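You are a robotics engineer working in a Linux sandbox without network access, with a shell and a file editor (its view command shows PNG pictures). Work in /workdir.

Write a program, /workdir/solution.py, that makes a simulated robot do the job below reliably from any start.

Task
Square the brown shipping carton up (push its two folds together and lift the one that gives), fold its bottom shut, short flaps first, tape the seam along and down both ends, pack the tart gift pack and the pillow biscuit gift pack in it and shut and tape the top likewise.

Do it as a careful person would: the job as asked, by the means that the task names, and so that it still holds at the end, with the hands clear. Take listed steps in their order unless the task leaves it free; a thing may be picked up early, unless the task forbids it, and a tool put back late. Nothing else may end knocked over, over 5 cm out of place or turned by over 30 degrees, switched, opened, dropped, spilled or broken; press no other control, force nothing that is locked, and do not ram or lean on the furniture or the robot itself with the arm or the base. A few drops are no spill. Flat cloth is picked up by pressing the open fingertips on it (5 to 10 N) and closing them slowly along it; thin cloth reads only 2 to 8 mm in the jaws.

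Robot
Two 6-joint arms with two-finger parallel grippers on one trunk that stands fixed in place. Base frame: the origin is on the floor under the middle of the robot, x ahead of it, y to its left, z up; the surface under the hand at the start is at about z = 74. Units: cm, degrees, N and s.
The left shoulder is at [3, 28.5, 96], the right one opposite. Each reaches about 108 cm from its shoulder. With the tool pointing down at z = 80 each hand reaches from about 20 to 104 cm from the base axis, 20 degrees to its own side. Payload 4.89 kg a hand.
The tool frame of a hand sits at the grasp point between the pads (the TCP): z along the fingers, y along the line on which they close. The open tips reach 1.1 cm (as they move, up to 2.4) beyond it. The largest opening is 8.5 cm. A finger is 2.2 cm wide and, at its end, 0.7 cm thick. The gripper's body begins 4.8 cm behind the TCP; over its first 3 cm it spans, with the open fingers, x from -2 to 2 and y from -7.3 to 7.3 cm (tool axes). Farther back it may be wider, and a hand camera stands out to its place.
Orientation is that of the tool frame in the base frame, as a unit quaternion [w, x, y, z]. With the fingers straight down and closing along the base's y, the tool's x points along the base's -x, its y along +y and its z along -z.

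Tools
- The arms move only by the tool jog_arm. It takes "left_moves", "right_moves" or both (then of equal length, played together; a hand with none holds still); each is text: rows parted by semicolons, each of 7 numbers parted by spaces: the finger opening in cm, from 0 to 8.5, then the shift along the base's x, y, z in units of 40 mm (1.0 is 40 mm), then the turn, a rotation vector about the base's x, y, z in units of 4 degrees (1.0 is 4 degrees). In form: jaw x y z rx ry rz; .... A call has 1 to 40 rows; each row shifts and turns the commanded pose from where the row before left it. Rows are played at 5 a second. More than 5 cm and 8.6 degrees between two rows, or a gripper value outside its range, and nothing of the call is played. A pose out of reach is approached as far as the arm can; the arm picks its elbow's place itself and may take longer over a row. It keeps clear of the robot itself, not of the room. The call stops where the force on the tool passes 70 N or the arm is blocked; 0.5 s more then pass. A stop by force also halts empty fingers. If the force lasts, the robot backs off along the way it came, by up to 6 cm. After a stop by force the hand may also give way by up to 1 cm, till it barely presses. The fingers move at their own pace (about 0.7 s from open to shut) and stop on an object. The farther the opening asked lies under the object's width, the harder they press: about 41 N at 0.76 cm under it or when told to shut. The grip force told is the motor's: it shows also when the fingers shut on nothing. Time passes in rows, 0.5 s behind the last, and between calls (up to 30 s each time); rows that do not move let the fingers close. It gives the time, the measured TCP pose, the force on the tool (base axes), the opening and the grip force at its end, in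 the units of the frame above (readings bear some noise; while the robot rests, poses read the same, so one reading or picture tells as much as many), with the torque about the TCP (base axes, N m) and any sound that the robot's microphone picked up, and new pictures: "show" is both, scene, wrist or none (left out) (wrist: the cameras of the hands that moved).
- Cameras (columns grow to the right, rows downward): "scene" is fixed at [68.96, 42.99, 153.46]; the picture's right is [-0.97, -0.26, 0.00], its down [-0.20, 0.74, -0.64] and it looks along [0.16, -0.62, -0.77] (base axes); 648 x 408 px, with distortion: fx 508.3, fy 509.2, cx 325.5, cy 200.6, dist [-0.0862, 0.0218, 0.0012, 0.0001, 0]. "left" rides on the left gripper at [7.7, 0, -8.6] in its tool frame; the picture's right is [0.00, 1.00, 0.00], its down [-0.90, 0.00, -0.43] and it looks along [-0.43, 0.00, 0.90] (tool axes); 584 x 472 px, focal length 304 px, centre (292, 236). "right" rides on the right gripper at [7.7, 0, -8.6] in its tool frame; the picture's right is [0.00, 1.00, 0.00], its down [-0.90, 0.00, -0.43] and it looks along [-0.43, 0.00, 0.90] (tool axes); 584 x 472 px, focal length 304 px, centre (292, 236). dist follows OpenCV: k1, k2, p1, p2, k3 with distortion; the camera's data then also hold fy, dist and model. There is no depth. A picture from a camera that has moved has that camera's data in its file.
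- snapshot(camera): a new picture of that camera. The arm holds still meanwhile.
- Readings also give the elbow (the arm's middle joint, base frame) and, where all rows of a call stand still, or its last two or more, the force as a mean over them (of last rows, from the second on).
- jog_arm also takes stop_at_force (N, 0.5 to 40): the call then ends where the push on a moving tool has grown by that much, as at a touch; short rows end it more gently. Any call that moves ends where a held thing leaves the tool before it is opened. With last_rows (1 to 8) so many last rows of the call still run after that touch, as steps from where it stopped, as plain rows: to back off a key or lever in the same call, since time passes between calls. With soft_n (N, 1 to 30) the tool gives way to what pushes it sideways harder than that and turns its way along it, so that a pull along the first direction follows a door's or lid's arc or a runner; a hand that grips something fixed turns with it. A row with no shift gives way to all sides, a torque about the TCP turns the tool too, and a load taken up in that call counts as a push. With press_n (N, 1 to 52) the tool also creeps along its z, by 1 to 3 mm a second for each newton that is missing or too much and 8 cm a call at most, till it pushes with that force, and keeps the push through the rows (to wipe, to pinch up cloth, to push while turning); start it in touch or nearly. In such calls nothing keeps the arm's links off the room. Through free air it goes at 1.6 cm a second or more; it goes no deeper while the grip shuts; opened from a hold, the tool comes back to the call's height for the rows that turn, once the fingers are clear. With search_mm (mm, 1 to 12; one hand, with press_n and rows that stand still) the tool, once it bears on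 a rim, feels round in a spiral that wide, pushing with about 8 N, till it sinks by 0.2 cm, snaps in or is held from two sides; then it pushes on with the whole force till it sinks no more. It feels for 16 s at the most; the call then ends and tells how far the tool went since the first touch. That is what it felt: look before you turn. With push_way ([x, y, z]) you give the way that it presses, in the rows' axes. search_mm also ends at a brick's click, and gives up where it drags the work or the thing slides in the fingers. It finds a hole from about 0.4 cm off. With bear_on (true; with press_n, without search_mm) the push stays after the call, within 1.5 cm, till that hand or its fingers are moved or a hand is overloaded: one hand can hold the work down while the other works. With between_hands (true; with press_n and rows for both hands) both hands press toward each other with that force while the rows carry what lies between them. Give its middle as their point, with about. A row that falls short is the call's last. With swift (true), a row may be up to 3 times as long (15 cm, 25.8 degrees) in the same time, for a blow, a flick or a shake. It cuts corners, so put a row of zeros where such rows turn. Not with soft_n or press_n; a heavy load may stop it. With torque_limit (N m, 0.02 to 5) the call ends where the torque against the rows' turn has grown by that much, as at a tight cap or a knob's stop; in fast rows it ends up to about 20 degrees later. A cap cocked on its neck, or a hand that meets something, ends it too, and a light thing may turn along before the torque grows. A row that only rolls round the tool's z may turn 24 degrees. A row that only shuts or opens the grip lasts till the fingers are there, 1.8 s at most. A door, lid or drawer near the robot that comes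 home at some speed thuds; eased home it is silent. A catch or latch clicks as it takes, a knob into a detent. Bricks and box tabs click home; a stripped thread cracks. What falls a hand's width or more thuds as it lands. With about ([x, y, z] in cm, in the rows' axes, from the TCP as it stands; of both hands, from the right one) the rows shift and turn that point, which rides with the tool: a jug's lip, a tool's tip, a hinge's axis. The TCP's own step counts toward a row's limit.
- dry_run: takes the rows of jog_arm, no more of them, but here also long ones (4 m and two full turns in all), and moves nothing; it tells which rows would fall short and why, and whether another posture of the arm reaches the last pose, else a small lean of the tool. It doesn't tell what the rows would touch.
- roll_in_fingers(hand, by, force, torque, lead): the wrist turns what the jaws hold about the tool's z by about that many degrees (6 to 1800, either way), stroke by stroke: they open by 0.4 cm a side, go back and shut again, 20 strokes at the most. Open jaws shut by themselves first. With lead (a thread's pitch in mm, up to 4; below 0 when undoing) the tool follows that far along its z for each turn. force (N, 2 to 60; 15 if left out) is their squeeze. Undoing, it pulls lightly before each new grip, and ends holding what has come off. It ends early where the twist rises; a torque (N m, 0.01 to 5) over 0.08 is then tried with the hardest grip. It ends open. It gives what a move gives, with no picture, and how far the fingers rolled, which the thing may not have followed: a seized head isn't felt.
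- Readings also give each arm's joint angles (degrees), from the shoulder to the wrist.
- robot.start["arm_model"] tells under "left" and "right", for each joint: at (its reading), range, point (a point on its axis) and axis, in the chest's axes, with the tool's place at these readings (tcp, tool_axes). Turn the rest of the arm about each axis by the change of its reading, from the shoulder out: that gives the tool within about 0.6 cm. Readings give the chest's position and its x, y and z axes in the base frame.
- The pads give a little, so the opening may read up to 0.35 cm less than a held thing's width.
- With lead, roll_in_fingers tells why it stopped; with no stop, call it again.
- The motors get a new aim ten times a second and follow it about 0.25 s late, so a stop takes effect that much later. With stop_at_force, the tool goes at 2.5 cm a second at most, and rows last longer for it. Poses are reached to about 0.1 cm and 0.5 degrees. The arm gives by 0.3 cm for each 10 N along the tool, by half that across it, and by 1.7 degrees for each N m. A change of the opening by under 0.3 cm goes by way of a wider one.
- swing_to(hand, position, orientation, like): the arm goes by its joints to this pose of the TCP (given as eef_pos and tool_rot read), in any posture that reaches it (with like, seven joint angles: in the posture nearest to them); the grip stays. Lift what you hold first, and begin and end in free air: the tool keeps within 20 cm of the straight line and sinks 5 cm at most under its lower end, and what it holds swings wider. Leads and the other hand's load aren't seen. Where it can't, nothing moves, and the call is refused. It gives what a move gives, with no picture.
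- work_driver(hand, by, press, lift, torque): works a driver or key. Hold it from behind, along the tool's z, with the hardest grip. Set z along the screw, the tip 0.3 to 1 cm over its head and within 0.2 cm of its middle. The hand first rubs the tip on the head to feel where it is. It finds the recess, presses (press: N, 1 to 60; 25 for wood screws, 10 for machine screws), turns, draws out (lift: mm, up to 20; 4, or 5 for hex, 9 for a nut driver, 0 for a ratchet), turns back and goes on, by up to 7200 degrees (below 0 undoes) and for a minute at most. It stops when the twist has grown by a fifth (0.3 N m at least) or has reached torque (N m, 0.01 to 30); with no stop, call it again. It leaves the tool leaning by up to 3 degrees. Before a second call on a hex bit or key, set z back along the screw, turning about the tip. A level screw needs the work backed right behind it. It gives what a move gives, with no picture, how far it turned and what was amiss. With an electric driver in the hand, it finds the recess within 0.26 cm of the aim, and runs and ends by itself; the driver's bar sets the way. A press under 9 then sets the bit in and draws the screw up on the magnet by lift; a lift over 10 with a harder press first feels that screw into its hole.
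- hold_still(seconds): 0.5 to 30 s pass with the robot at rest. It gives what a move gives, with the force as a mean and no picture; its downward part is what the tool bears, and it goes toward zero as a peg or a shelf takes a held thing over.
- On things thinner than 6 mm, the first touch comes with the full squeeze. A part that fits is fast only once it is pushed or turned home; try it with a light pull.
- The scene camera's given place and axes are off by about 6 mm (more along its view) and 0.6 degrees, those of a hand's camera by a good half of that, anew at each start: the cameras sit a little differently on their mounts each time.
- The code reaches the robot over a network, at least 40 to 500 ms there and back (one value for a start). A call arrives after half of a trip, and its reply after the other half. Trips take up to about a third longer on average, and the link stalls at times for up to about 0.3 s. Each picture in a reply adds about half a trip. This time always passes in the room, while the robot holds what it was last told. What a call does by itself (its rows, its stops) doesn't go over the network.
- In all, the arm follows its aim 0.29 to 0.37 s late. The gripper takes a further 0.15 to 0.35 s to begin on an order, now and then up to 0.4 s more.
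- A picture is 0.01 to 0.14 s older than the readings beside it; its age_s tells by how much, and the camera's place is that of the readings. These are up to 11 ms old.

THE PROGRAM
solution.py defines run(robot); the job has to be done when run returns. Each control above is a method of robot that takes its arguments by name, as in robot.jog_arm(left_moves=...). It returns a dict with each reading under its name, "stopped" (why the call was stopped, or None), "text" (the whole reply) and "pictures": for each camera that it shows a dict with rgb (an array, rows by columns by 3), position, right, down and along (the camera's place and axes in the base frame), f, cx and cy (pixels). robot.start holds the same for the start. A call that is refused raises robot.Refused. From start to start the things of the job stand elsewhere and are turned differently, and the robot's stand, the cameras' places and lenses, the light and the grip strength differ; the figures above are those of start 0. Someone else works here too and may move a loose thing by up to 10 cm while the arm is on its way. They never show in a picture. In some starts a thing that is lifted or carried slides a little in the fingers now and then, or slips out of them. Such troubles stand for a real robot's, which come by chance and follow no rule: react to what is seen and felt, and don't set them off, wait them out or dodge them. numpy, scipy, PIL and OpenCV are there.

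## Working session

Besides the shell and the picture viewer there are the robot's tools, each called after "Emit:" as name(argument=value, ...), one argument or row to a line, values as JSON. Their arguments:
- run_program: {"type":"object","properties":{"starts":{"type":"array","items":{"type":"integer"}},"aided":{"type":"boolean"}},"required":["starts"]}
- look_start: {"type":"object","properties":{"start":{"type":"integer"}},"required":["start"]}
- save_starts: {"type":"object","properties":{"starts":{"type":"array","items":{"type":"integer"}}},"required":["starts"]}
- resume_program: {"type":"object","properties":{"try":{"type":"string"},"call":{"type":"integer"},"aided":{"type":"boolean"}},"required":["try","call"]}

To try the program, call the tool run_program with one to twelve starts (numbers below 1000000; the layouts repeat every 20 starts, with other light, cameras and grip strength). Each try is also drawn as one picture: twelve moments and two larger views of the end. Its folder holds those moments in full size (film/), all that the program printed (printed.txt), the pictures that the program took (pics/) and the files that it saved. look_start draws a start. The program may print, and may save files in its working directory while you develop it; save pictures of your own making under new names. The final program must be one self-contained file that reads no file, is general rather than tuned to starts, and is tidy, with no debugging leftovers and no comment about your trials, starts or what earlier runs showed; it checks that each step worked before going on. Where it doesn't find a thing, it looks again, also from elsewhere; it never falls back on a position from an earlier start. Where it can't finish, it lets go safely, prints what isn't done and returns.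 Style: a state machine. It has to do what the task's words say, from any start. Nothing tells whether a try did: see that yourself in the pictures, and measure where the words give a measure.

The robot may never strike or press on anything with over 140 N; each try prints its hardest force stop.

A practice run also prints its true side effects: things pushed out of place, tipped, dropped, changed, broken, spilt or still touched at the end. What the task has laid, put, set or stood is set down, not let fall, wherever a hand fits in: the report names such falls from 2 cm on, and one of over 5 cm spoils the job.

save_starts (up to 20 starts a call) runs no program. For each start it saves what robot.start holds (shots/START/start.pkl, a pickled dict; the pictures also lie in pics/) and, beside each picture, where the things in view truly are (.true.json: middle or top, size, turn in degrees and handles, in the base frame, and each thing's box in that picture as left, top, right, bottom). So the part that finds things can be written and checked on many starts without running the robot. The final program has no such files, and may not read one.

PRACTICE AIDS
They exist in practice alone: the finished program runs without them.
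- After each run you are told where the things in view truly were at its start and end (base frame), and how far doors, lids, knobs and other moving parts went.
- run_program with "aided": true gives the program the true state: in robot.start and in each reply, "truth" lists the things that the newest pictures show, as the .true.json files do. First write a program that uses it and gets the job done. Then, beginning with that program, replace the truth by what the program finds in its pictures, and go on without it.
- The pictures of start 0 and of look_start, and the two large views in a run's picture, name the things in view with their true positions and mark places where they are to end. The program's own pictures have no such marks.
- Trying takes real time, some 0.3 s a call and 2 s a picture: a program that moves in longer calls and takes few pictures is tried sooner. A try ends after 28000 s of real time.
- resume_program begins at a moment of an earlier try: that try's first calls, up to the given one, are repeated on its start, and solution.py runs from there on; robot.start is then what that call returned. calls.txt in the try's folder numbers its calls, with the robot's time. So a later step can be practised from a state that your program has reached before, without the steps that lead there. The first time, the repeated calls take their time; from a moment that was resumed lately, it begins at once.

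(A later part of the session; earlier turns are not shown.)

```bash
cd /workdir; ls; ls dev dev/src; wc -l dev/src/*.py dev/*.py
```

```text
dev
pics
runs
shots
solution.py
start0
tools_truth.py
v
dev:
__pycache__
aid.py
build.py
cam.py
data.py
e1.py
e2.py
e3.py
e4.py
e5.py
fake.py
keys.py
keys_0.pkl
keys_10.pkl
keys_11.pkl
keys_12.pkl
keys_19.pkl
keys_2.pkl
keys_3.pkl
keys_5.pkl
kin.py
last.sh
layouts.py
lib.py
map.py
mkkeys.py
mont.py
sees.py
src
t1.py
t2.py
t3.py
t4.py
truth.py
tv1.py
tv2.py
tv3.py
tv4.py
tv5.py
x1.py
x2.py
x3.py
x4.py
x5.py
x6.py

dev/src:
10_base.py
20_rig.py
30_carton.py
35_view.py
40_eyes.py
45_roller.py
50_job.py
   131 dev/src/10_base.py
   188 dev/src/20_rig.py
    67 dev/src/30_carton.py
   199 dev/src/35_view.py
    82 dev/src/40_eyes.py
    72 dev/src/45_roller.py
   544 dev/src/50_job.py
    68 dev/aid.py
    11 dev/build.py
    44 dev/cam.py
    34 dev/data.py
    62 dev/e1.py
    90 dev/e2.py
    28 dev/e3.py
    19 dev/e4.py
    18 dev/e5.py
    47 dev/fake.py
     3 dev/keys.py
    54 dev/kin.py
    22 dev/layouts.py
    84 dev/lib.py
    21 dev/map.py
     5 dev/mkkeys.py
    13 dev/mont.py
    12 dev/sees.py
    25 dev/t1.py
    13 dev/t2.py
    41 dev/t3.py
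    31 dev/t4.py
    80 dev/truth.py
    32 dev/tv1.py
    17 dev/tv2.py
     7 dev/tv3.py
    19 dev/tv4.py
    31 dev/tv5.py
    19 dev/x1.py
    22 dev/x2.py
    18 dev/x3.py
    24 dev/x4.py
    22 dev/x5.py
    28 dev/x6.py
  2347 total
```

```bash
cd /workdir/dev; cat src/10_base.py src/20_rig.py
```

```text
import itertools

import cv2
import numpy as np
from scipy import linalg, ndimage
from scipy.spatial.transform import Rotation

# ---------------------------------------------------------------- sizes (cm)

TABLE = 74.0                        # height of the table top
LONG, SHORT = 20.0, 14.0            # the carton's walls, from fold to fold
BOARD = 0.35
FLAP = 7.15
LONG_HINGE, SHORT_HINGE = 5.05, 4.65    # the flaps' creases, from the middle of the walls
PACK = np.array([12.5, 5.6, 3.8])
ROLLER = 1.35                       # radius of the tape gun's roller
TAPE_WIDTH = 4.8
TAPE_END = 4.8                      # how far the tape goes down each end
FINGER = 1.1                        # half the width of a finger


# ---------------------------------------------------------------- geometry

X, Y, Z = np.eye(3)
HANDS = ("left", "right")
SIDE = {"left": 1, "right": -1}


def vec(*values):
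    return np.array(values, float)


def unit(v):
    return np.asarray(v, float) / np.linalg.norm(v)


def sin(degrees):
    return np.sin(np.radians(degrees))


def cos(degrees):
    return np.cos(np.radians(degrees))


def wrap(degrees, period=360.0):
    return (degrees + period / 2) % period - period / 2


def shift(*v):
    """A pose (4 x 4) that only shifts."""
    m = np.eye(4)
    m[:3, 3] = v[0] if len(v) == 1 else v
    return m


def turn(axis, degrees):
    """A pose that only turns about a unit axis."""
    x, y, z = axis
    cross = np.array([[0, -z, y], [z, 0, -x], [-y, x, 0]])
    m = np.eye(4)
    m[:3, :3] += sin(degrees) * cross + (1 - cos(degrees)) * cross @ cross
    return m


def facing(z, x):
    """The turn whose z axis is z and whose x axis is as near to x as can be."""
    z = unit(z)
    x = unit(x - z * np.dot(x, z))
    m = np.eye(4)
    m[:3, :3] = np.stack([x, np.cross(z, x), z], 1)
    return m


def level(x, y, z, yaw):
    return shift(x, y, z) @ turn(Z, yaw)


def place(pose, points):
    return np.asarray(points, float) @ pose[:3, :3].T + pose[:3, 3]


def inverse(pose):
    return np.linalg.inv(pose)


def heading(pose):
    return np.degrees(np.arctan2(pose[1, 0], pose[0, 0]))


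def between(a, b):
    """Shift and rotation vector (degrees) that lead from pose a to pose b."""
    return b[:3, 3] - a[:3, 3], np.degrees(Rotation.from_matrix(b[:3, :3] @ a[:3, :3].T).as_rotvec())


def blend(a, b, part):
    d, w = between(a, b)
    m = a.copy()
    m[:3, :3] = Rotation.from_rotvec(np.radians(w * part)).as_matrix() @ a[:3, :3]
    m[:3, 3] += d * part
    return m


def steps(first, last, longest):
    """Evenly spaced values after first, up to and including last."""
    return np.linspace(first, last, max(1, int(np.ceil(abs(last - first) / longest - 1e-6))) + 1)[1:]


def lean(toward, degrees, camera):
    """The turn of a tool that points down, its body leaning toward a level direction."""
    return facing(-Z * cos(degrees) - unit(toward) * sin(degrees), camera)


def tip_reach(jaw):
    """How far the fingertips stand beyond the tool's centre point."""
    return float(np.interp(jaw, [0, 2, 4, 5, 6, 7, 8.5], [2.36, 2.35, 2.2, 2.08, 1.9, 1.65, 1.12]))


def tip(point, orientation, jaw, x=0.0, y=0.0):
    """The tool pose that puts the spot (x, y) of the fingertips' end on a point."""
    return shift(point) @ orientation @ shift(-x, -y, -tip_reach(jaw))


def each(poses):
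    """A list of {hand: pose} as {hand: list of poses}."""
    return {hand: [p[hand] for p in poses] for hand in poses[0]}


def raised(poses, by):
    return {hand: shift(0, 0, by) @ pose for hand, pose in poses.items()}


# ---------------------------------------------------------------- the two arms

FOLDED_ELBOW, FOLDED_WRIST = 158, 148     # beyond these angles an arm meets itself


class Trouble(Exception):
    """A step did not work."""


class Dropped(Trouble):
    """A held thing has left the fingers."""


class Moved(Trouble):
    """A thing is no longer where it was seen."""


class Arm:
    """One arm's chain of joints, to foresee what it can reach."""

    def __init__(self, model, chest):
        self.at = np.array(model["at"], float)
        self.low, self.high = np.array(model["range"], float).T
        self.points = np.array(model["point"], float) + chest
        self.axes = np.array(model["axis"], float)
        self.tool = shift(np.array(model["tcp"]) + chest)
        self.tool[:3, :3] = np.array(model["tool_axes"]).T

    def forward(self, angles):
        """The tool's pose, and a point on each joint's axis and that axis."""
        m, points, axes = np.eye(4), [], []
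        for point, axis, by in zip(self.points, self.axes, angles - self.at):
            points.append(place(m, point))
            axes.append(m[:3, :3] @ axis)
            m = m @ shift(point) @ turn(axis, by) @ shift(-point)
        return m @ self.tool, np.array(points), np.array(axes)

    def solve(self, goal):
        """Joint angles for a tool pose in the arm's usual posture, and by how much they miss it."""
        angles = self.at.copy()
        for _ in range(60):
            pose, points, axes = self.forward(angles)
            d, w = between(pose, goal)
            miss = np.r_[d, 20 * np.radians(w)]
            if np.linalg.norm(miss) < 0.05:
                break
            slope = np.vstack([np.cross(axes, pose[:3, 3] - points).T, 20 * axes.T])
            step = np.degrees(np.linalg.solve(slope.T @ slope + np.eye(len(angles)), slope.T @ miss))
            angles += step * min(1, 12 / np.abs(step[:-1]).max())
            angles[:-1] = np.clip(angles[:-1], self.low[:-1], self.high[:-1])
        angles[-1] = wrap(angles[-1])
        return angles, np.linalg.norm(miss)

    def spare(self, goal):
        """Degrees left to the nearest joint stop or to a stretched elbow; below 0 if out of reach."""
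        angles, miss = self.solve(goal)
        room = np.minimum(angles - self.low, self.high - angles)
        room[3] = min(angles[3] - 14, FOLDED_ELBOW - angles[3])
        room[5] = FOLDED_WRIST - angles[5]
        return -miss if miss > 0.1 else room[self.high > self.low].min()

    def within_reach(self, pose):
        """The pose, leant and then drawn toward the shoulder as far as it takes to keep the elbow bent."""
        inward = unit((self.points[0] - pose[:3, 3]) * [1, 1, 0])
        for count in range(18):
            angles, miss = self.solve(pose)
            if miss < 0.1 and angles[3] > 25:
                break
            if count < 6:
                pose = shift(pose[:3, 3]) @ turn(np.cross(Z, inward), 4) @ shift(-pose[:3, 3]) @ pose
            else:
                pose = shift(1.5 * inward) @ pose
        return pose


class Rig:
    """Moves the hands through poses and keeps the newest readings."""

    def __init__(self, robot):
        self.robot = robot
        self.now = robot.start
        self.arms = {h: Arm(self.now["arm_model"][h], vec(*self.now["chest position"])) for h in HANDS}
        self.aim = {h: self.pose(h) for h in HANDS}
        self.jaw = {h: min(8.5, self.width(h)) for h in HANDS}
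        self.holds = dict.fromkeys(HANDS)       # what each hand carries
        self.heard = ""

    def pose(self, hand):
        w, x, y, z = self.now[hand + "_tool_rot"]
        m = shift(self.now[hand + "_eef_pos"])
        m[:3, :3] = Rotation.from_quat([x, y, z, w]).as_matrix()
        return m

    def force(self, hand):
        return vec(*self.now.get(hand + "_mean force", self.now[hand + "_wrist_force"]))

    def width(self, hand):
        return float(self.now[hand + "_gripper_width"])

    def move(self, left=None, right=None, jaw=None, step=3.0, swing=6.0, rest=0, **options):
        """Goes through a pose or a list of poses with one hand or both; tells why it stopped, if it did.

        jaw is one opening for the moving hands, or one for each by name. step (cm) and swing
        (degrees) are the longest row; rest rows stand still at the end.
        """
        ways = {h: [w] if isinstance(w, np.ndarray) else list(w)
                for h, w in zip(HANDS, (left, right)) if w is not None}
        if jaw is not None:
            self.jaw.update(jaw if isinstance(jaw, dict) else {h: jaw for h in ways})
        at = {h: self.aim[h] for h in ways}
        rows = []
        for i in range(max(len(w) for w in ways.values())):
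            to = {h: w[min(i, len(w) - 1)] for h, w in ways.items()}
            gaps = [between(at[h], to[h]) for h in ways]
            count = max(max(np.linalg.norm(d) / step, np.linalg.norm(w) / swing) for d, w in gaps)
            parts = steps(0, 1, 1 / max(count, 1))
            rows += [{h: blend(at[h], to[h], part) for h in ways} for part in parts]
            at = to
        rows += [at] * rest
        for batch in np.array_split(rows, (len(rows) + 39) // 40):
            stopped = self._play(batch, options)
            if stopped:
                return stopped
        return None

    def _play(self, rows, options):
        moves = {}
        for hand in rows[0]:
            lines = []
            for row in rows:
                d, w = between(self.aim[hand], row[hand])
                lines.append(" ".join("%.5f" % v for v in (self.jaw[hand], *(d / 4), *(w / 4))))
                self.aim[hand] = row[hand]
            moves[hand + "_moves"] = "; ".join(lines)
        self.now = self.robot.jog_arm(**moves, **options)
        self.heard += " ".join(line for line in self.now["text"].split("\n") if line.startswith("heard"))
        stopped = self.now["stopped"] or ("out of reach" if "out of reach" in self.now["text"] else None)
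        if stopped:
            self.aim = {h: self.pose(h) for h in HANDS}
        for hand in HANDS:
            if self.holds[hand] and stopped and "left the tool" in stopped and hand + " hand" in stopped:
                thing, self.holds[hand] = self.holds[hand], None
                raise Dropped("the %s has left the fingers" % thing)
        return stopped

    def go(self, left=None, right=None, **options):
        """A move that has to get through."""
        stopped = self.move(left, right, **options)
        if stopped:
            raise Trouble("a move was " + stopped.split(";")[0])

    def way(self, hand, goal, height):
        """Up, across at a height and down again, rolling the way that the wrist's stops allow."""
        start = self.aim[hand]
        roll = self.now[hand + "_joint angles"][-1] - self.arms[hand].solve(goal)[0][-1]
        roll *= -np.sign(self.arms[hand].axes[-1] @ self.arms[hand].tool[:3, 2])
        first, last = (shift(0, 0, max(0, height - p[2, 3])) @ p for p in (start, goal))
        parts = np.linspace(0, 1, 5)
        poses = [blend(first, last @ turn(Z, -roll), t) @ turn(Z, roll * t) for t in parts]
        return [self.arms[hand].within_reach(pose) for pose in poses] + [goal]

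    def follow(self, ways, **options):
        """Goes through {hand: poses}; goes on where empty fingers lost touch or a pose on the way was out of reach."""
        for _ in range(5):
            stopped = self.move(**ways, **options)
            if not stopped:
                return
            if "left the tool" not in stopped and "out of reach" not in stopped:
                break
            gaps = sum(np.array([np.linalg.norm((p - self.aim[h]) * [20, 20, 20, 1]) for p in way]) for h, way in ways.items())
            first = min(int(np.argmin(gaps)) + ("out of reach" in stopped), len(gaps) - 1)
            ways = {h: way[first:] for h, way in ways.items()}
        raise Trouble("a move was " + stopped.split(";")[0])

    def travel(self, goals, height=0.0, jaw=None):
        self.follow({h: self.way(h, goal, height) for h, goal in goals.items()}, jaw=jaw, step=4.0, swing=8.0)

    def touch(self, hand, goal, force=3.0, step=0.3):
        """Creeps toward a pose; tells whether something was met on the way."""
        return bool(self.move(**{hand: goal}, stop_at_force=force, step=step))

    def grip(self, hands, jaw, rest=6):
        self.move(**{h: self.aim[h] for h in hands}, jaw=jaw, rest=rest)

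    def wait(self, seconds):
        self.now = self.robot.hold_still(seconds=seconds)
```

```bash
cd /workdir/dev; cat src/30_carton.py src/45_roller.py
```

```text
# ---------------------------------------------------------------- the carton's shape

CORNERS = np.array(list(itertools.product((-1, 1), repeat=3)), float)


class Carton:
    """Four walls and eight flaps.

    The frame sits in the middle of the tube: x along the long walls, z toward the bottom end.
    angle is that between the walls (2 flat, 90 square). flaps[end][wall] is how far a flap is
    folded in; end 0 is the bottom, walls 0 and 1 are the short ones, 2 and 3 the long ones.
    """

    def __init__(self, pose, angle=90.0, flaps=None):
        self.pose = pose
        self.angle = angle
        self.flaps = np.zeros((2, 4)) if flaps is None else np.array(flaps, float)

    def wall(self, index):
        """A wall's frame in the middle of its board: x along it, y outward, z toward the bottom."""
        along = vec(cos(self.angle), sin(self.angle), 0) * SHORT / 2
        middle = (-X * LONG / 2, X * LONG / 2, -along, along)[index]
        yaw = (self.angle, self.angle + 180, 180, 0)[index]
        return self.pose @ shift(middle) @ turn(Z, yaw) @ shift(0, BOARD / 2, 0)

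    def boards(self):
        """The eight corners of each wall and flap, as an array of 12 x 8 x 3."""
        boards = []
        for index in range(4):
            frame = self.wall(index)
            width, hinge = (SHORT, SHORT_HINGE) if index < 2 else (LONG, LONG_HINGE)
            boards.append(place(frame, CORNERS * [width / 2, BOARD / 2, hinge]))
            for end, sign in enumerate((1, -1)):
                flap = frame @ shift(0, 0, sign * hinge) @ turn(X, sign * self.flaps[end, index])
                boards.append(place(flap @ shift(0, 0, sign * FLAP / 2), CORNERS * [width / 2 - 0.2, BOARD / 2, FLAP / 2]))
        return np.array(boards)

    def posed(self, pose):
        return Carton(pose, self.angle, self.flaps)

    def resting(self, gap=0.0):
        """The same carton, moved up or down till it is that far above the table."""
        return self.posed(shift(0, 0, TABLE + gap - self.boards()[..., 2].min()) @ self.pose)

    def varied(self, values):
        """The carton shifted and turned on the table, with other angles of its walls and flaps."""
        pose = level(*(self.pose[:3, 3] + [values[0], values[1], 0]), values[2]) @ shift(-self.pose[:3, 3]) @ self.pose
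        return Carton(pose, self.angle + values[3], self.flaps + values[4:].reshape(2, 4)).resting()

    def doubt(self):
        """How far each value of varied may be off: flaps that stand free are the least sure."""
        if self.angle < 10:
            return vec(3, 3, 10, *np.full(9, 0.01))
        ups = self.pose[2, 2] * vec(1, -1)
        flaps = np.where(ups[:, None] > 0.7, 12, np.where(self.flaps > 80, 0.01, 2))
        return vec(3, 3, 10, 2 if abs(ups[0]) > 0.7 else 8, *flaps.ravel())

    def footing(self):
        """A level frame in the middle of a standing carton, x along the seam and away from the robot."""
        return level(*self.pose[:3, 3], wrap(heading(self.pose), 180))


def lying(x, y, yaw, angle):
    """A carton that lies on a long wall; yaw is the direction of the fold that gives."""
    return Carton(level(x, y, 0, yaw) @ turn(X, 90), angle).resting()


# ---------------------------------------------------------------- guiding the tape gun

# The tape gun's frame: the origin in the roller, x along the handle toward the roller, y toward the roll.
GUN_MIDDLE = vec(-13.95, 4.9, 0)
GUN_GRIP = shift(-20.3, 3.1, 0) @ facing(X - Z, -X - Z)
GUN_UPRIGHT = facing(-Y, -Z)
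GUN_HEADING = -8                    # the lying gun is taken and laid at this heading or less, to clear the wall
END = LONG / 2 + BOARD + ROLLER     # where the roller is on an end wall
FAR_TILT, NEAR_TILT = -30, 66       # the handle's tilt toward the robot at the two ends
WALL_PUSH, SEAM_PUSH = 5.6, 7.5     # N


class Roller:
    """Rolls the held tape gun over the carton by feel.

    A spot is (x, z, tilt): the roller's place along the seam and above it, and the handle's tilt.
    """

    def __init__(self, rig, carton):
        self.rig = rig
        self.frame = carton.footing() @ shift(0, 0, LONG_HINGE + BOARD / 2)
        self.grip = GUN_GRIP
        self.off = np.zeros(3)      # by how much the faces were felt elsewhere than they were seen
        self.weight = np.zeros(3)

    def hand(self, x, z, tilt):
        return self.frame @ shift(vec(x, 0, z) + self.off) @ turn(Y, -tilt) @ GUN_UPRIGHT @ self.grip

    def pressing(self, spot, push):
        """The hand aimed as far beyond a spot as the arm gives under a push."""
        pose = self.hand(*spot)
        force = self.frame[:3, :3] @ push
        lever = (pose @ inverse(self.grip))[:3, 3] - pose[:3, 3]
        return shift(0.03 * force + 3.6e-4 * np.cross(np.cross(lever, force), lever)) @ pose

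    def hover(self, spots, **options):
        self.rig.go(right=[self.hand(*spot) for spot in spots], **options)

    def press(self, spots, push):
        """Rolls through spots; tells how much of the push is felt at the last."""
        rig = self.rig
        rig.heard = ""
        rig.go(right=[self.pressing(spot, push) for spot in spots], step=0.5, swing=3, rest=3)
        felt = (self.weight - rig.force("right")) @ self.frame[:3, :3]
        print("roll", np.round(spots[-1], 1), felt.round(1), self.off.round(2), rig.heard[7:], rig.width("right"), "T%.2f" % np.linalg.norm(rig.now["right_torque"]))
        return felt @ unit(push)

    def roll(self, spots, push):
        """Rolls through spots and corrects the aim till the push is felt at the last."""
        way, force = unit(push), np.linalg.norm(push)
        give = np.linalg.norm(self.pressing(spots[-1], way)[:3, 3] - self.hand(*spots[-1])[:3, 3])
        for _ in range(10):
            felt = self.press(spots, push)
            spots = spots[-1:]
            self.off += way * 0.7 * give * (force - felt)
            if felt > 0.8 * force:
                return
        raise Trouble("the roller does not meet the carton")

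    def roll_off(self, spots, push):
        """Rolls on till the roller runs over an edge; gives the spot where it did."""
        for spot in spots:
            if self.press([spot], push) < 1.5:
                return spot
        raise Trouble("the carton's edge was not felt")

    def along_seam(self, *stops):
        for first, last in zip(stops, stops[1:]):
            self.roll([(x, ROLLER, np.interp(-x, [-9, 1, 9], [-10, 0, NEAR_TILT])) for x in steps(first, last, 0.5)],
                      -SEAM_PUSH * Z)
```

```bash
cd /workdir/dev; cat src/35_view.py src/40_eyes.py
```

```text
# ---------------------------------------------------------------- fitting shapes to pictures

# A shape is an array of solids, each with eight corners in the order of CORNERS.
EDGES = np.array([(i, j) for i in range(8) for j in range(i + 1, 8) if bin(i ^ j).count("1") == 1])
MOUNT_DOUBT = 0.25          # how far off a hand's camera may sit (cm and degrees)
TABLE_CHROMA = vec(-0.17, 0.16)


def edge_points(shape):
    """Points spread along all edges of a shape: solids x edges x points x 3."""
    parts = np.linspace(0, 1, 25)[:, None]
    return shape[:, EDGES[:, 0], None] * (1 - parts) + shape[:, EDGES[:, 1], None] * parts


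def nudge(values):
    """A small pose from three shifts and three turns."""
    m = shift(values[:3])
    m[:3, :3] = Rotation.from_rotvec(np.radians(values[3:])).as_matrix()
    return m


def hand_shape(pose, jaw):
    """A rough hull of a gripper and its wrist."""
    def solid(*levels):
        return [(x * half, y, z) for half, near, far, z in levels for x in (-1, 1) for y in (near, far)]

    inner = jaw / 2 - 0.15
    knuckle = (1.6, inner, inner + 3.1, -1.6)
    finger = np.array([solid((1.25, inner, inner + 1.1, tip_reach(jaw) + 0.15), knuckle),
                       solid(knuckle, (2.0, 1.0, 8.2, -6.8))])
    body = [solid((3.4, -7.5, 7.5, -5.6), (4.5, -4.5, 4.5, -30))]
    return place(pose, np.concatenate([finger, finger * [1, -1, 1], body]))


def ramp(value, no, yes):
    return np.clip(2 * (value - no) / (yes - no) - 1, -1, 1)


def chroma(rgb):
    """Two numbers for each pixel that shade does not change: red over green and green over blue."""
    return -np.diff(np.log(cv2.GaussianBlur(rgb, (0, 0), 0.8) + 6), axis=2)


def colour_marks(rgb, cast):
    """How much each pixel speaks for (1) or against (-1) each colour; black ones say nothing."""
    warm, deep = np.moveaxis(chroma(rgb) - cast, 2, 0)
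    light, lowest = rgb.max(2), np.minimum.reduce
    marks = {
        "tart": lowest([ramp(warm, 0.1, 0.26), ramp(warm - deep, 0.0, 0.15)]),
        "pillow": lowest([ramp(deep - 2 * warm, 0.17, 0.37), ramp(deep, 0.42, 0.62), ramp(warm, -0.1, 0.0)]),
        "tape": lowest([ramp(deep, 0.44, 0.6), ramp(warm, 0.17, 0.25), ramp(deep - warm, 0.14, 0.28),
                        ramp(deep - 2 * warm, 0.5, 0.35)]),
        "blue": lowest([ramp(-warm, 0.15, 0.3), ramp(-deep, 0.08, 0.25)]),
        "table": lowest([ramp(-warm, 0.05, 0.13), ramp(deep - warm, 0.14, 0.28), ramp(deep, 0.0, 0.08)]),
        "paper": lowest([ramp(warm, -0.06, 0.0), ramp(warm + deep, 0.4, 0.25), ramp(light, 70, 120)]),
    }
    marks["carton"] = lowest([ramp(warm, -0.02, 0.09), ramp(warm + deep, 0.24, 0.42), -marks["tart"], -marks["pillow"]])
    marks["gun"] = np.maximum(marks["tape"], marks["blue"])
    black = lowest([ramp(light, 50, 35), ramp(np.hypot(warm, deep), 0.2, 0.1)]).clip(0, 1)
    return {name: mark * (1 - black) for name, mark in marks.items()}


class View:
    """A picture with its camera; what the hands hide says nothing."""

    def __init__(self, picture, hand, hands_shape, cast, mount):
        self.hand, self.mount = hand, mount
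        self.camera = shift(picture["position"])
        self.camera[:3, :3] = np.array([picture[axis] for axis in ("right", "down", "along")]).T
        self.focus = vec(picture["f"], picture.get("fy", picture["f"]))
        self.centre = vec(picture["cx"], picture["cy"])
        self.bend = np.array(picture.get("dist", np.zeros(5)), float)
        self.rgb = cv2.GaussianBlur(np.asarray(picture["rgb"], np.float32), (0, 0), 0.8)
        self.size = self.rgb.shape[:2]
        self.clear = 1 - self.cover(hands_shape)
        self.marks = {name: (mark * self.clear).astype(np.float32) for name, mark in colour_marks(self.rgb, cast).items()}

    def pixels(self, points, mount=None):
        """Where points lie in the picture; nan for those beside or behind the camera."""
        seen = place(inverse(self.camera @ nudge(self.mount if mount is None else mount)), points)
        flat = seen[..., :2] / np.where(seen[..., 2:] > 0.8, seen[..., 2:], np.nan)
        square = np.minimum((flat ** 2).sum(-1, keepdims=True), 1.0)
        return flat * (1 + self.bend[0] * square + self.bend[1] * square ** 2) * self.focus + self.centre

    def cover(self, shape):
        """The mask of what a shape covers in the picture."""
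        return paint(self.pixels(edge_points(shape)).reshape(len(shape), -1, 2), self.size)

    def sample(self, image, pixels):
        at = np.nan_to_num(pixels, nan=-9.0).astype(np.float32)
        return cv2.remap(image, at[..., 0], at[..., 1], cv2.INTER_LINEAR)

    def shows(self, points):
        """The share of some points that lie in the picture, clear of the hands."""
        return self.sample(self.clear, self.pixels(points.reshape(1, -1, 3))).mean()

    def outline(self, shape, mount):
        """The edge points that lie on the shape's outline: their numbers, outward normals and spacing."""
        pixels = self.pixels(edge_points(shape), mount)
        mask = paint(pixels.reshape(len(shape), -1, 2), self.size)
        along = np.gradient(pixels, axis=2).reshape(-1, 2)
        spacing = np.linalg.norm(along, axis=1) + 1e-9
        normals = along[:, ::-1] * [1, -1] / spacing[:, None]
        pixels = pixels.reshape(-1, 2)
        ahead, behind = (self.sample(mask, (pixels + side * 1.4 * normals)[None])[0] for side in (1, -1))
        usable = self.sample(self.clear, (pixels[:, None] + normals[:, None] * vec(-4, 0, 4)[:, None])).min(1) > 0.99
        numbers = np.flatnonzero(usable & (np.abs(ahead - behind) > 0.7))
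        return numbers, (normals * np.sign(behind - ahead)[:, None])[numbers], spacing[numbers]

    def border(self, colour, pixels, normals, reach):
        """How far out along each normal the colour ends, and how clearly (0 to 1)."""
        offsets = np.arange(-reach - 4.0, reach + 5)
        lines = pixels[:, None] + normals[:, None] * offsets[:, None]
        drop = ndimage.correlate1d(self.sample(self.marks[colour], lines), np.r_[np.ones(4), 0, -np.ones(4)] / 4)
        best = np.argmax((drop * (1 - 0.4 * (offsets / reach) ** 2))[:, 4:-4], axis=1) + 4
        rows = np.arange(len(best))
        window = best[:, None] + np.arange(-3, 4)
        contrast = (np.gradient(self.sample(self.rgb, lines), axis=1) ** 2).sum(2) + 1e-3
        pull = (contrast * np.clip(drop, 0.01, None))[rows[:, None], window] ** 2
        return (pull * offsets[window]).sum(1) / pull.sum(1), np.clip(drop[rows, best] - 0.7, 0, 0.8) / 0.8


def paint(solids, size):
    mask = np.zeros(size, np.float32)
    for pixels in solids:
        pixels = pixels[~np.isnan(pixels[:, 0])]
        if len(pixels) > 2:
            cv2.fillConvexPoly(mask, cv2.convexHull((pixels * 8).astype(np.int32)), 1, shift=3)
    return mask


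def overlap(views, colour, shapes, against=1.0):
    """For each of many shapes, the sum of what the pixels that it covers say for a colour."""
    total = np.zeros(len(shapes))
    for view in views:
        marks = cv2.resize(view.marks[colour], None, fx=0.25, fy=0.25, interpolation=cv2.INTER_AREA)
        marks[marks < 0] *= against
        for number, pixels in enumerate((view.pixels(np.asarray(shapes)) - 1.5) / 4):
            total[number] += np.vdot(marks, paint(pixels, marks.shape))
    return total


def search(views, colour, shape, reach, swing, against=0.2):
    """The level move, within reach (cm) and swing (degrees), that lays a shape on the most of a colour."""
    middle = shape.mean((0, 1))

    def move(x, y, yaw):
        return level(*(middle + [x, y, 0]), yaw) @ shift(-middle)

    step = vec(4, 4, 30)
    grid = vec(*itertools.product(*(np.arange(-int(r / s), int(r / s) + 1) for r, s in zip((reach, reach, swing), step))))
    tries = grid * step
    for _ in range(4):
        scores = overlap(views, colour, [place(move(*t), shape) for t in tries], against)
        best = tries[np.argsort(-scores)[:3]]
        step /= 2
        tries = np.unique((best[:, None] + vec(*itertools.product((-1, 0, 1), repeat=3)) * step).reshape(-1, 3), axis=0)
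    return move(*best[0])


class Fit:
    """Varies a shape till its outline lies on the border of a colour in all views.

    shape_of turns values into a shape; doubt tells how far each value is likely to be from 0. The
    cameras' mounts are fitted along; known tells how well they are known already. support is the
    part of the outline that was found, length how much of it was in view (pixels).
    """

    def __init__(self, views, colour, shape_of, doubt, known, reaches=(20, 16, 12, 9, 7, 5, 4, 4, 4)):
        count = len(doubt)
        doubt = np.r_[doubt, np.full(12, MOUNT_DOUBT)]
        prior = linalg.block_diag(np.eye(count), known)
        values = np.zeros(len(doubt))
        for reach in reaches:
            shapes = [shape_of(values[:count] + 0.02 * step) for step in np.eye(count + 1, count, -1) * doubt[:count]]
            points = [edge_points(shape).reshape(-1, 3) for shape in shapes]
            firmness, pull = prior.copy(), -prior @ (values / doubt)
            self.length, found = 1e-6, 0.0
            for view in views:
                own = count + 6 * HANDS.index(view.hand) + np.arange(6)
                mount = view.mount + values[own]
                numbers, normals, spacing = view.outline(shapes[0], mount)
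                if len(numbers) == 0:
                    continue
                pixels = [view.pixels(p[numbers], mount) for p in points]
                pixels += [view.pixels(points[0][numbers], mount + 0.02 * step) for step in np.diag(doubt[own])]
                slope = np.zeros((len(numbers), len(doubt)))
                slope[:, np.r_[:count, own]] = np.nan_to_num(((pixels[1:] - pixels[0]) * normals).sum(2).T / 0.02)
                miss, clarity = view.border(colour, pixels[0], normals, reach)
                blur = np.hypot(1, 0.07 * view.focus[0] / np.linalg.norm(points[0][numbers] - view.camera[:3, 3], axis=1))
                weight = clarity * spacing / (1 + (2.5 * miss / reach / blur) ** 2) / (reach * blur) ** 2
                firmness += slope.T @ (slope * weight[:, None])
                pull += slope.T @ (miss * weight)
                self.length += spacing.sum()
                found += spacing[(clarity > 0.3) & (np.abs(miss) < 2.5 * blur)].sum()
            values += np.linalg.solve(firmness, pull) * doubt
        self.values, self.mounts = values[:count], values[count:]
        self.known = np.linalg.inv(np.linalg.inv(firmness)[count:, count:])
        self.support = found / self.length
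# ---------------------------------------------------------------- finding the things

def disc(x, y, radius, half):
    """A round slab about the z axis, made of crossing solids."""
    return [place(level(x, y, 0, yaw), CORNERS * [radius * cos(7.5), radius * sin(15), half]) for yaw in range(0, 180, 30)]


# The tape gun's frame: the origin in the roller, x along the handle toward the roller, y toward the roll.
GUN_SHAPE = np.array([CORNERS * [6.4, 1.1, 1.75] + [-23.1, 3.1, 0], *disc(-10.2, 6.05, 5.1, 2.4)])
GUN_HEIGHT = 2.9
TABLE_SHAPE = np.array([(CORNERS + [1, 1, 0]) * [34, 41, 0.01]])
LEAFLET_SHAPE = np.array([place(turn(Y, 27), (CORNERS + Z) * [0.1, 21, 15.4])])


class Eyes:
    """Takes pictures with the hands' cameras and learns their colour casts and mounts as it goes."""

    def __init__(self, rig):
        self.rig = rig
        self.casts = dict.fromkeys(HANDS, np.zeros(2))
        self.mounts = np.zeros(12)
        self.known = np.eye(12)

    def look(self, hands=HANDS):
        return [self.view(hand, self.rig.robot.snapshot(camera=hand)["pictures"][hand]) for hand in hands]

    def view(self, hand, picture):
        rgb = np.asarray(picture["rgb"], np.float32)
        colours = chroma(rgb)[rgb.max(2) > 60]
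        green = colours[np.linalg.norm(colours - TABLE_CHROMA - self.casts[hand], axis=1) < 0.12]
        if len(green) > 15000:
            self.casts[hand] = np.median(green, axis=0) - TABLE_CHROMA
        hands = np.concatenate([hand_shape(self.rig.pose(h), self.rig.width(h)) for h in HANDS])
        return View(picture, hand, hands, self.casts[hand], self.mounts.reshape(2, 6)[HANDS.index(hand)])

    def learn(self, fit):
        if fit.support > 0.8:
            self.mounts += fit.mounts
            self.known += 0.5 * (fit.known - self.known)

    def fit_rigid(self, views, colour, shape, pose):
        """A thing that lies on the table near a pose: its fitted pose and the fit."""
        def moved(values):
            return level(*(pose[:3, 3] + [*values[:2], 0]), values[2]) @ shift(-pose[:3, 3]) @ pose

        fit = Fit(views, colour, lambda values: place(moved(values), shape), vec(3, 3, 10), self.known)
        return moved(fit.values), fit

    def find(self, views, colour, shape, guess, reach, swing, least=0.5):
        """The pose of a thing within reach (cm) and swing (degrees) of a guess, or None."""
        start = search(views, colour, place(guess, shape), reach, swing) @ guess
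        pose, fit = self.fit_rigid(views, colour, shape, start)
        self.last = fit
        return pose if fit.support > least and fit.length > 60 else None

    def table(self, views):
        """The table's frame, at its near right corner."""
        return self.find(views, "table", TABLE_SHAPE, level(55, -66, TABLE, 0), 24, 0, least=0.35)

    def leaflet(self, views, table):
        """The leaflet's frame, in the middle of its foot."""
        return self.find(views, "paper", LEAFLET_SHAPE, table @ shift(42, 44, 0), 16, 0, least=0.25)

    def gun(self, views, guess, reach=12, swing=60):
        return self.find(views, "gun", GUN_SHAPE, guess, reach, swing)

    def pack(self, views, name, guess, reach=12):
        return self.find(views, name, CORNERS[None] * PACK / 2, guess, reach, 90)

    def fit_carton(self, views, guess):
        fit = Fit(views, "carton", lambda values: guess.varied(values).boards(), guess.doubt(), self.known)
        return guess.varied(fit.values), fit

    def carton(self, views, guess, reach=12, swing=60):
        """The carton, if it has about the guessed shape, or None."""
        carton, fit = self.fit_carton(views, guess)
        if fit.support < 0.8:
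            start = guess.posed(search(views, "carton", guess.boards(), reach, swing, against=0.6) @ guess.pose)
            carton, fit = max((carton, fit), self.fit_carton(views, start), key=lambda pair: pair[1].support)
        self.learn(fit)
        self.last = fit
        return carton if fit.support > 0.65 and fit.length > 300 else None
```

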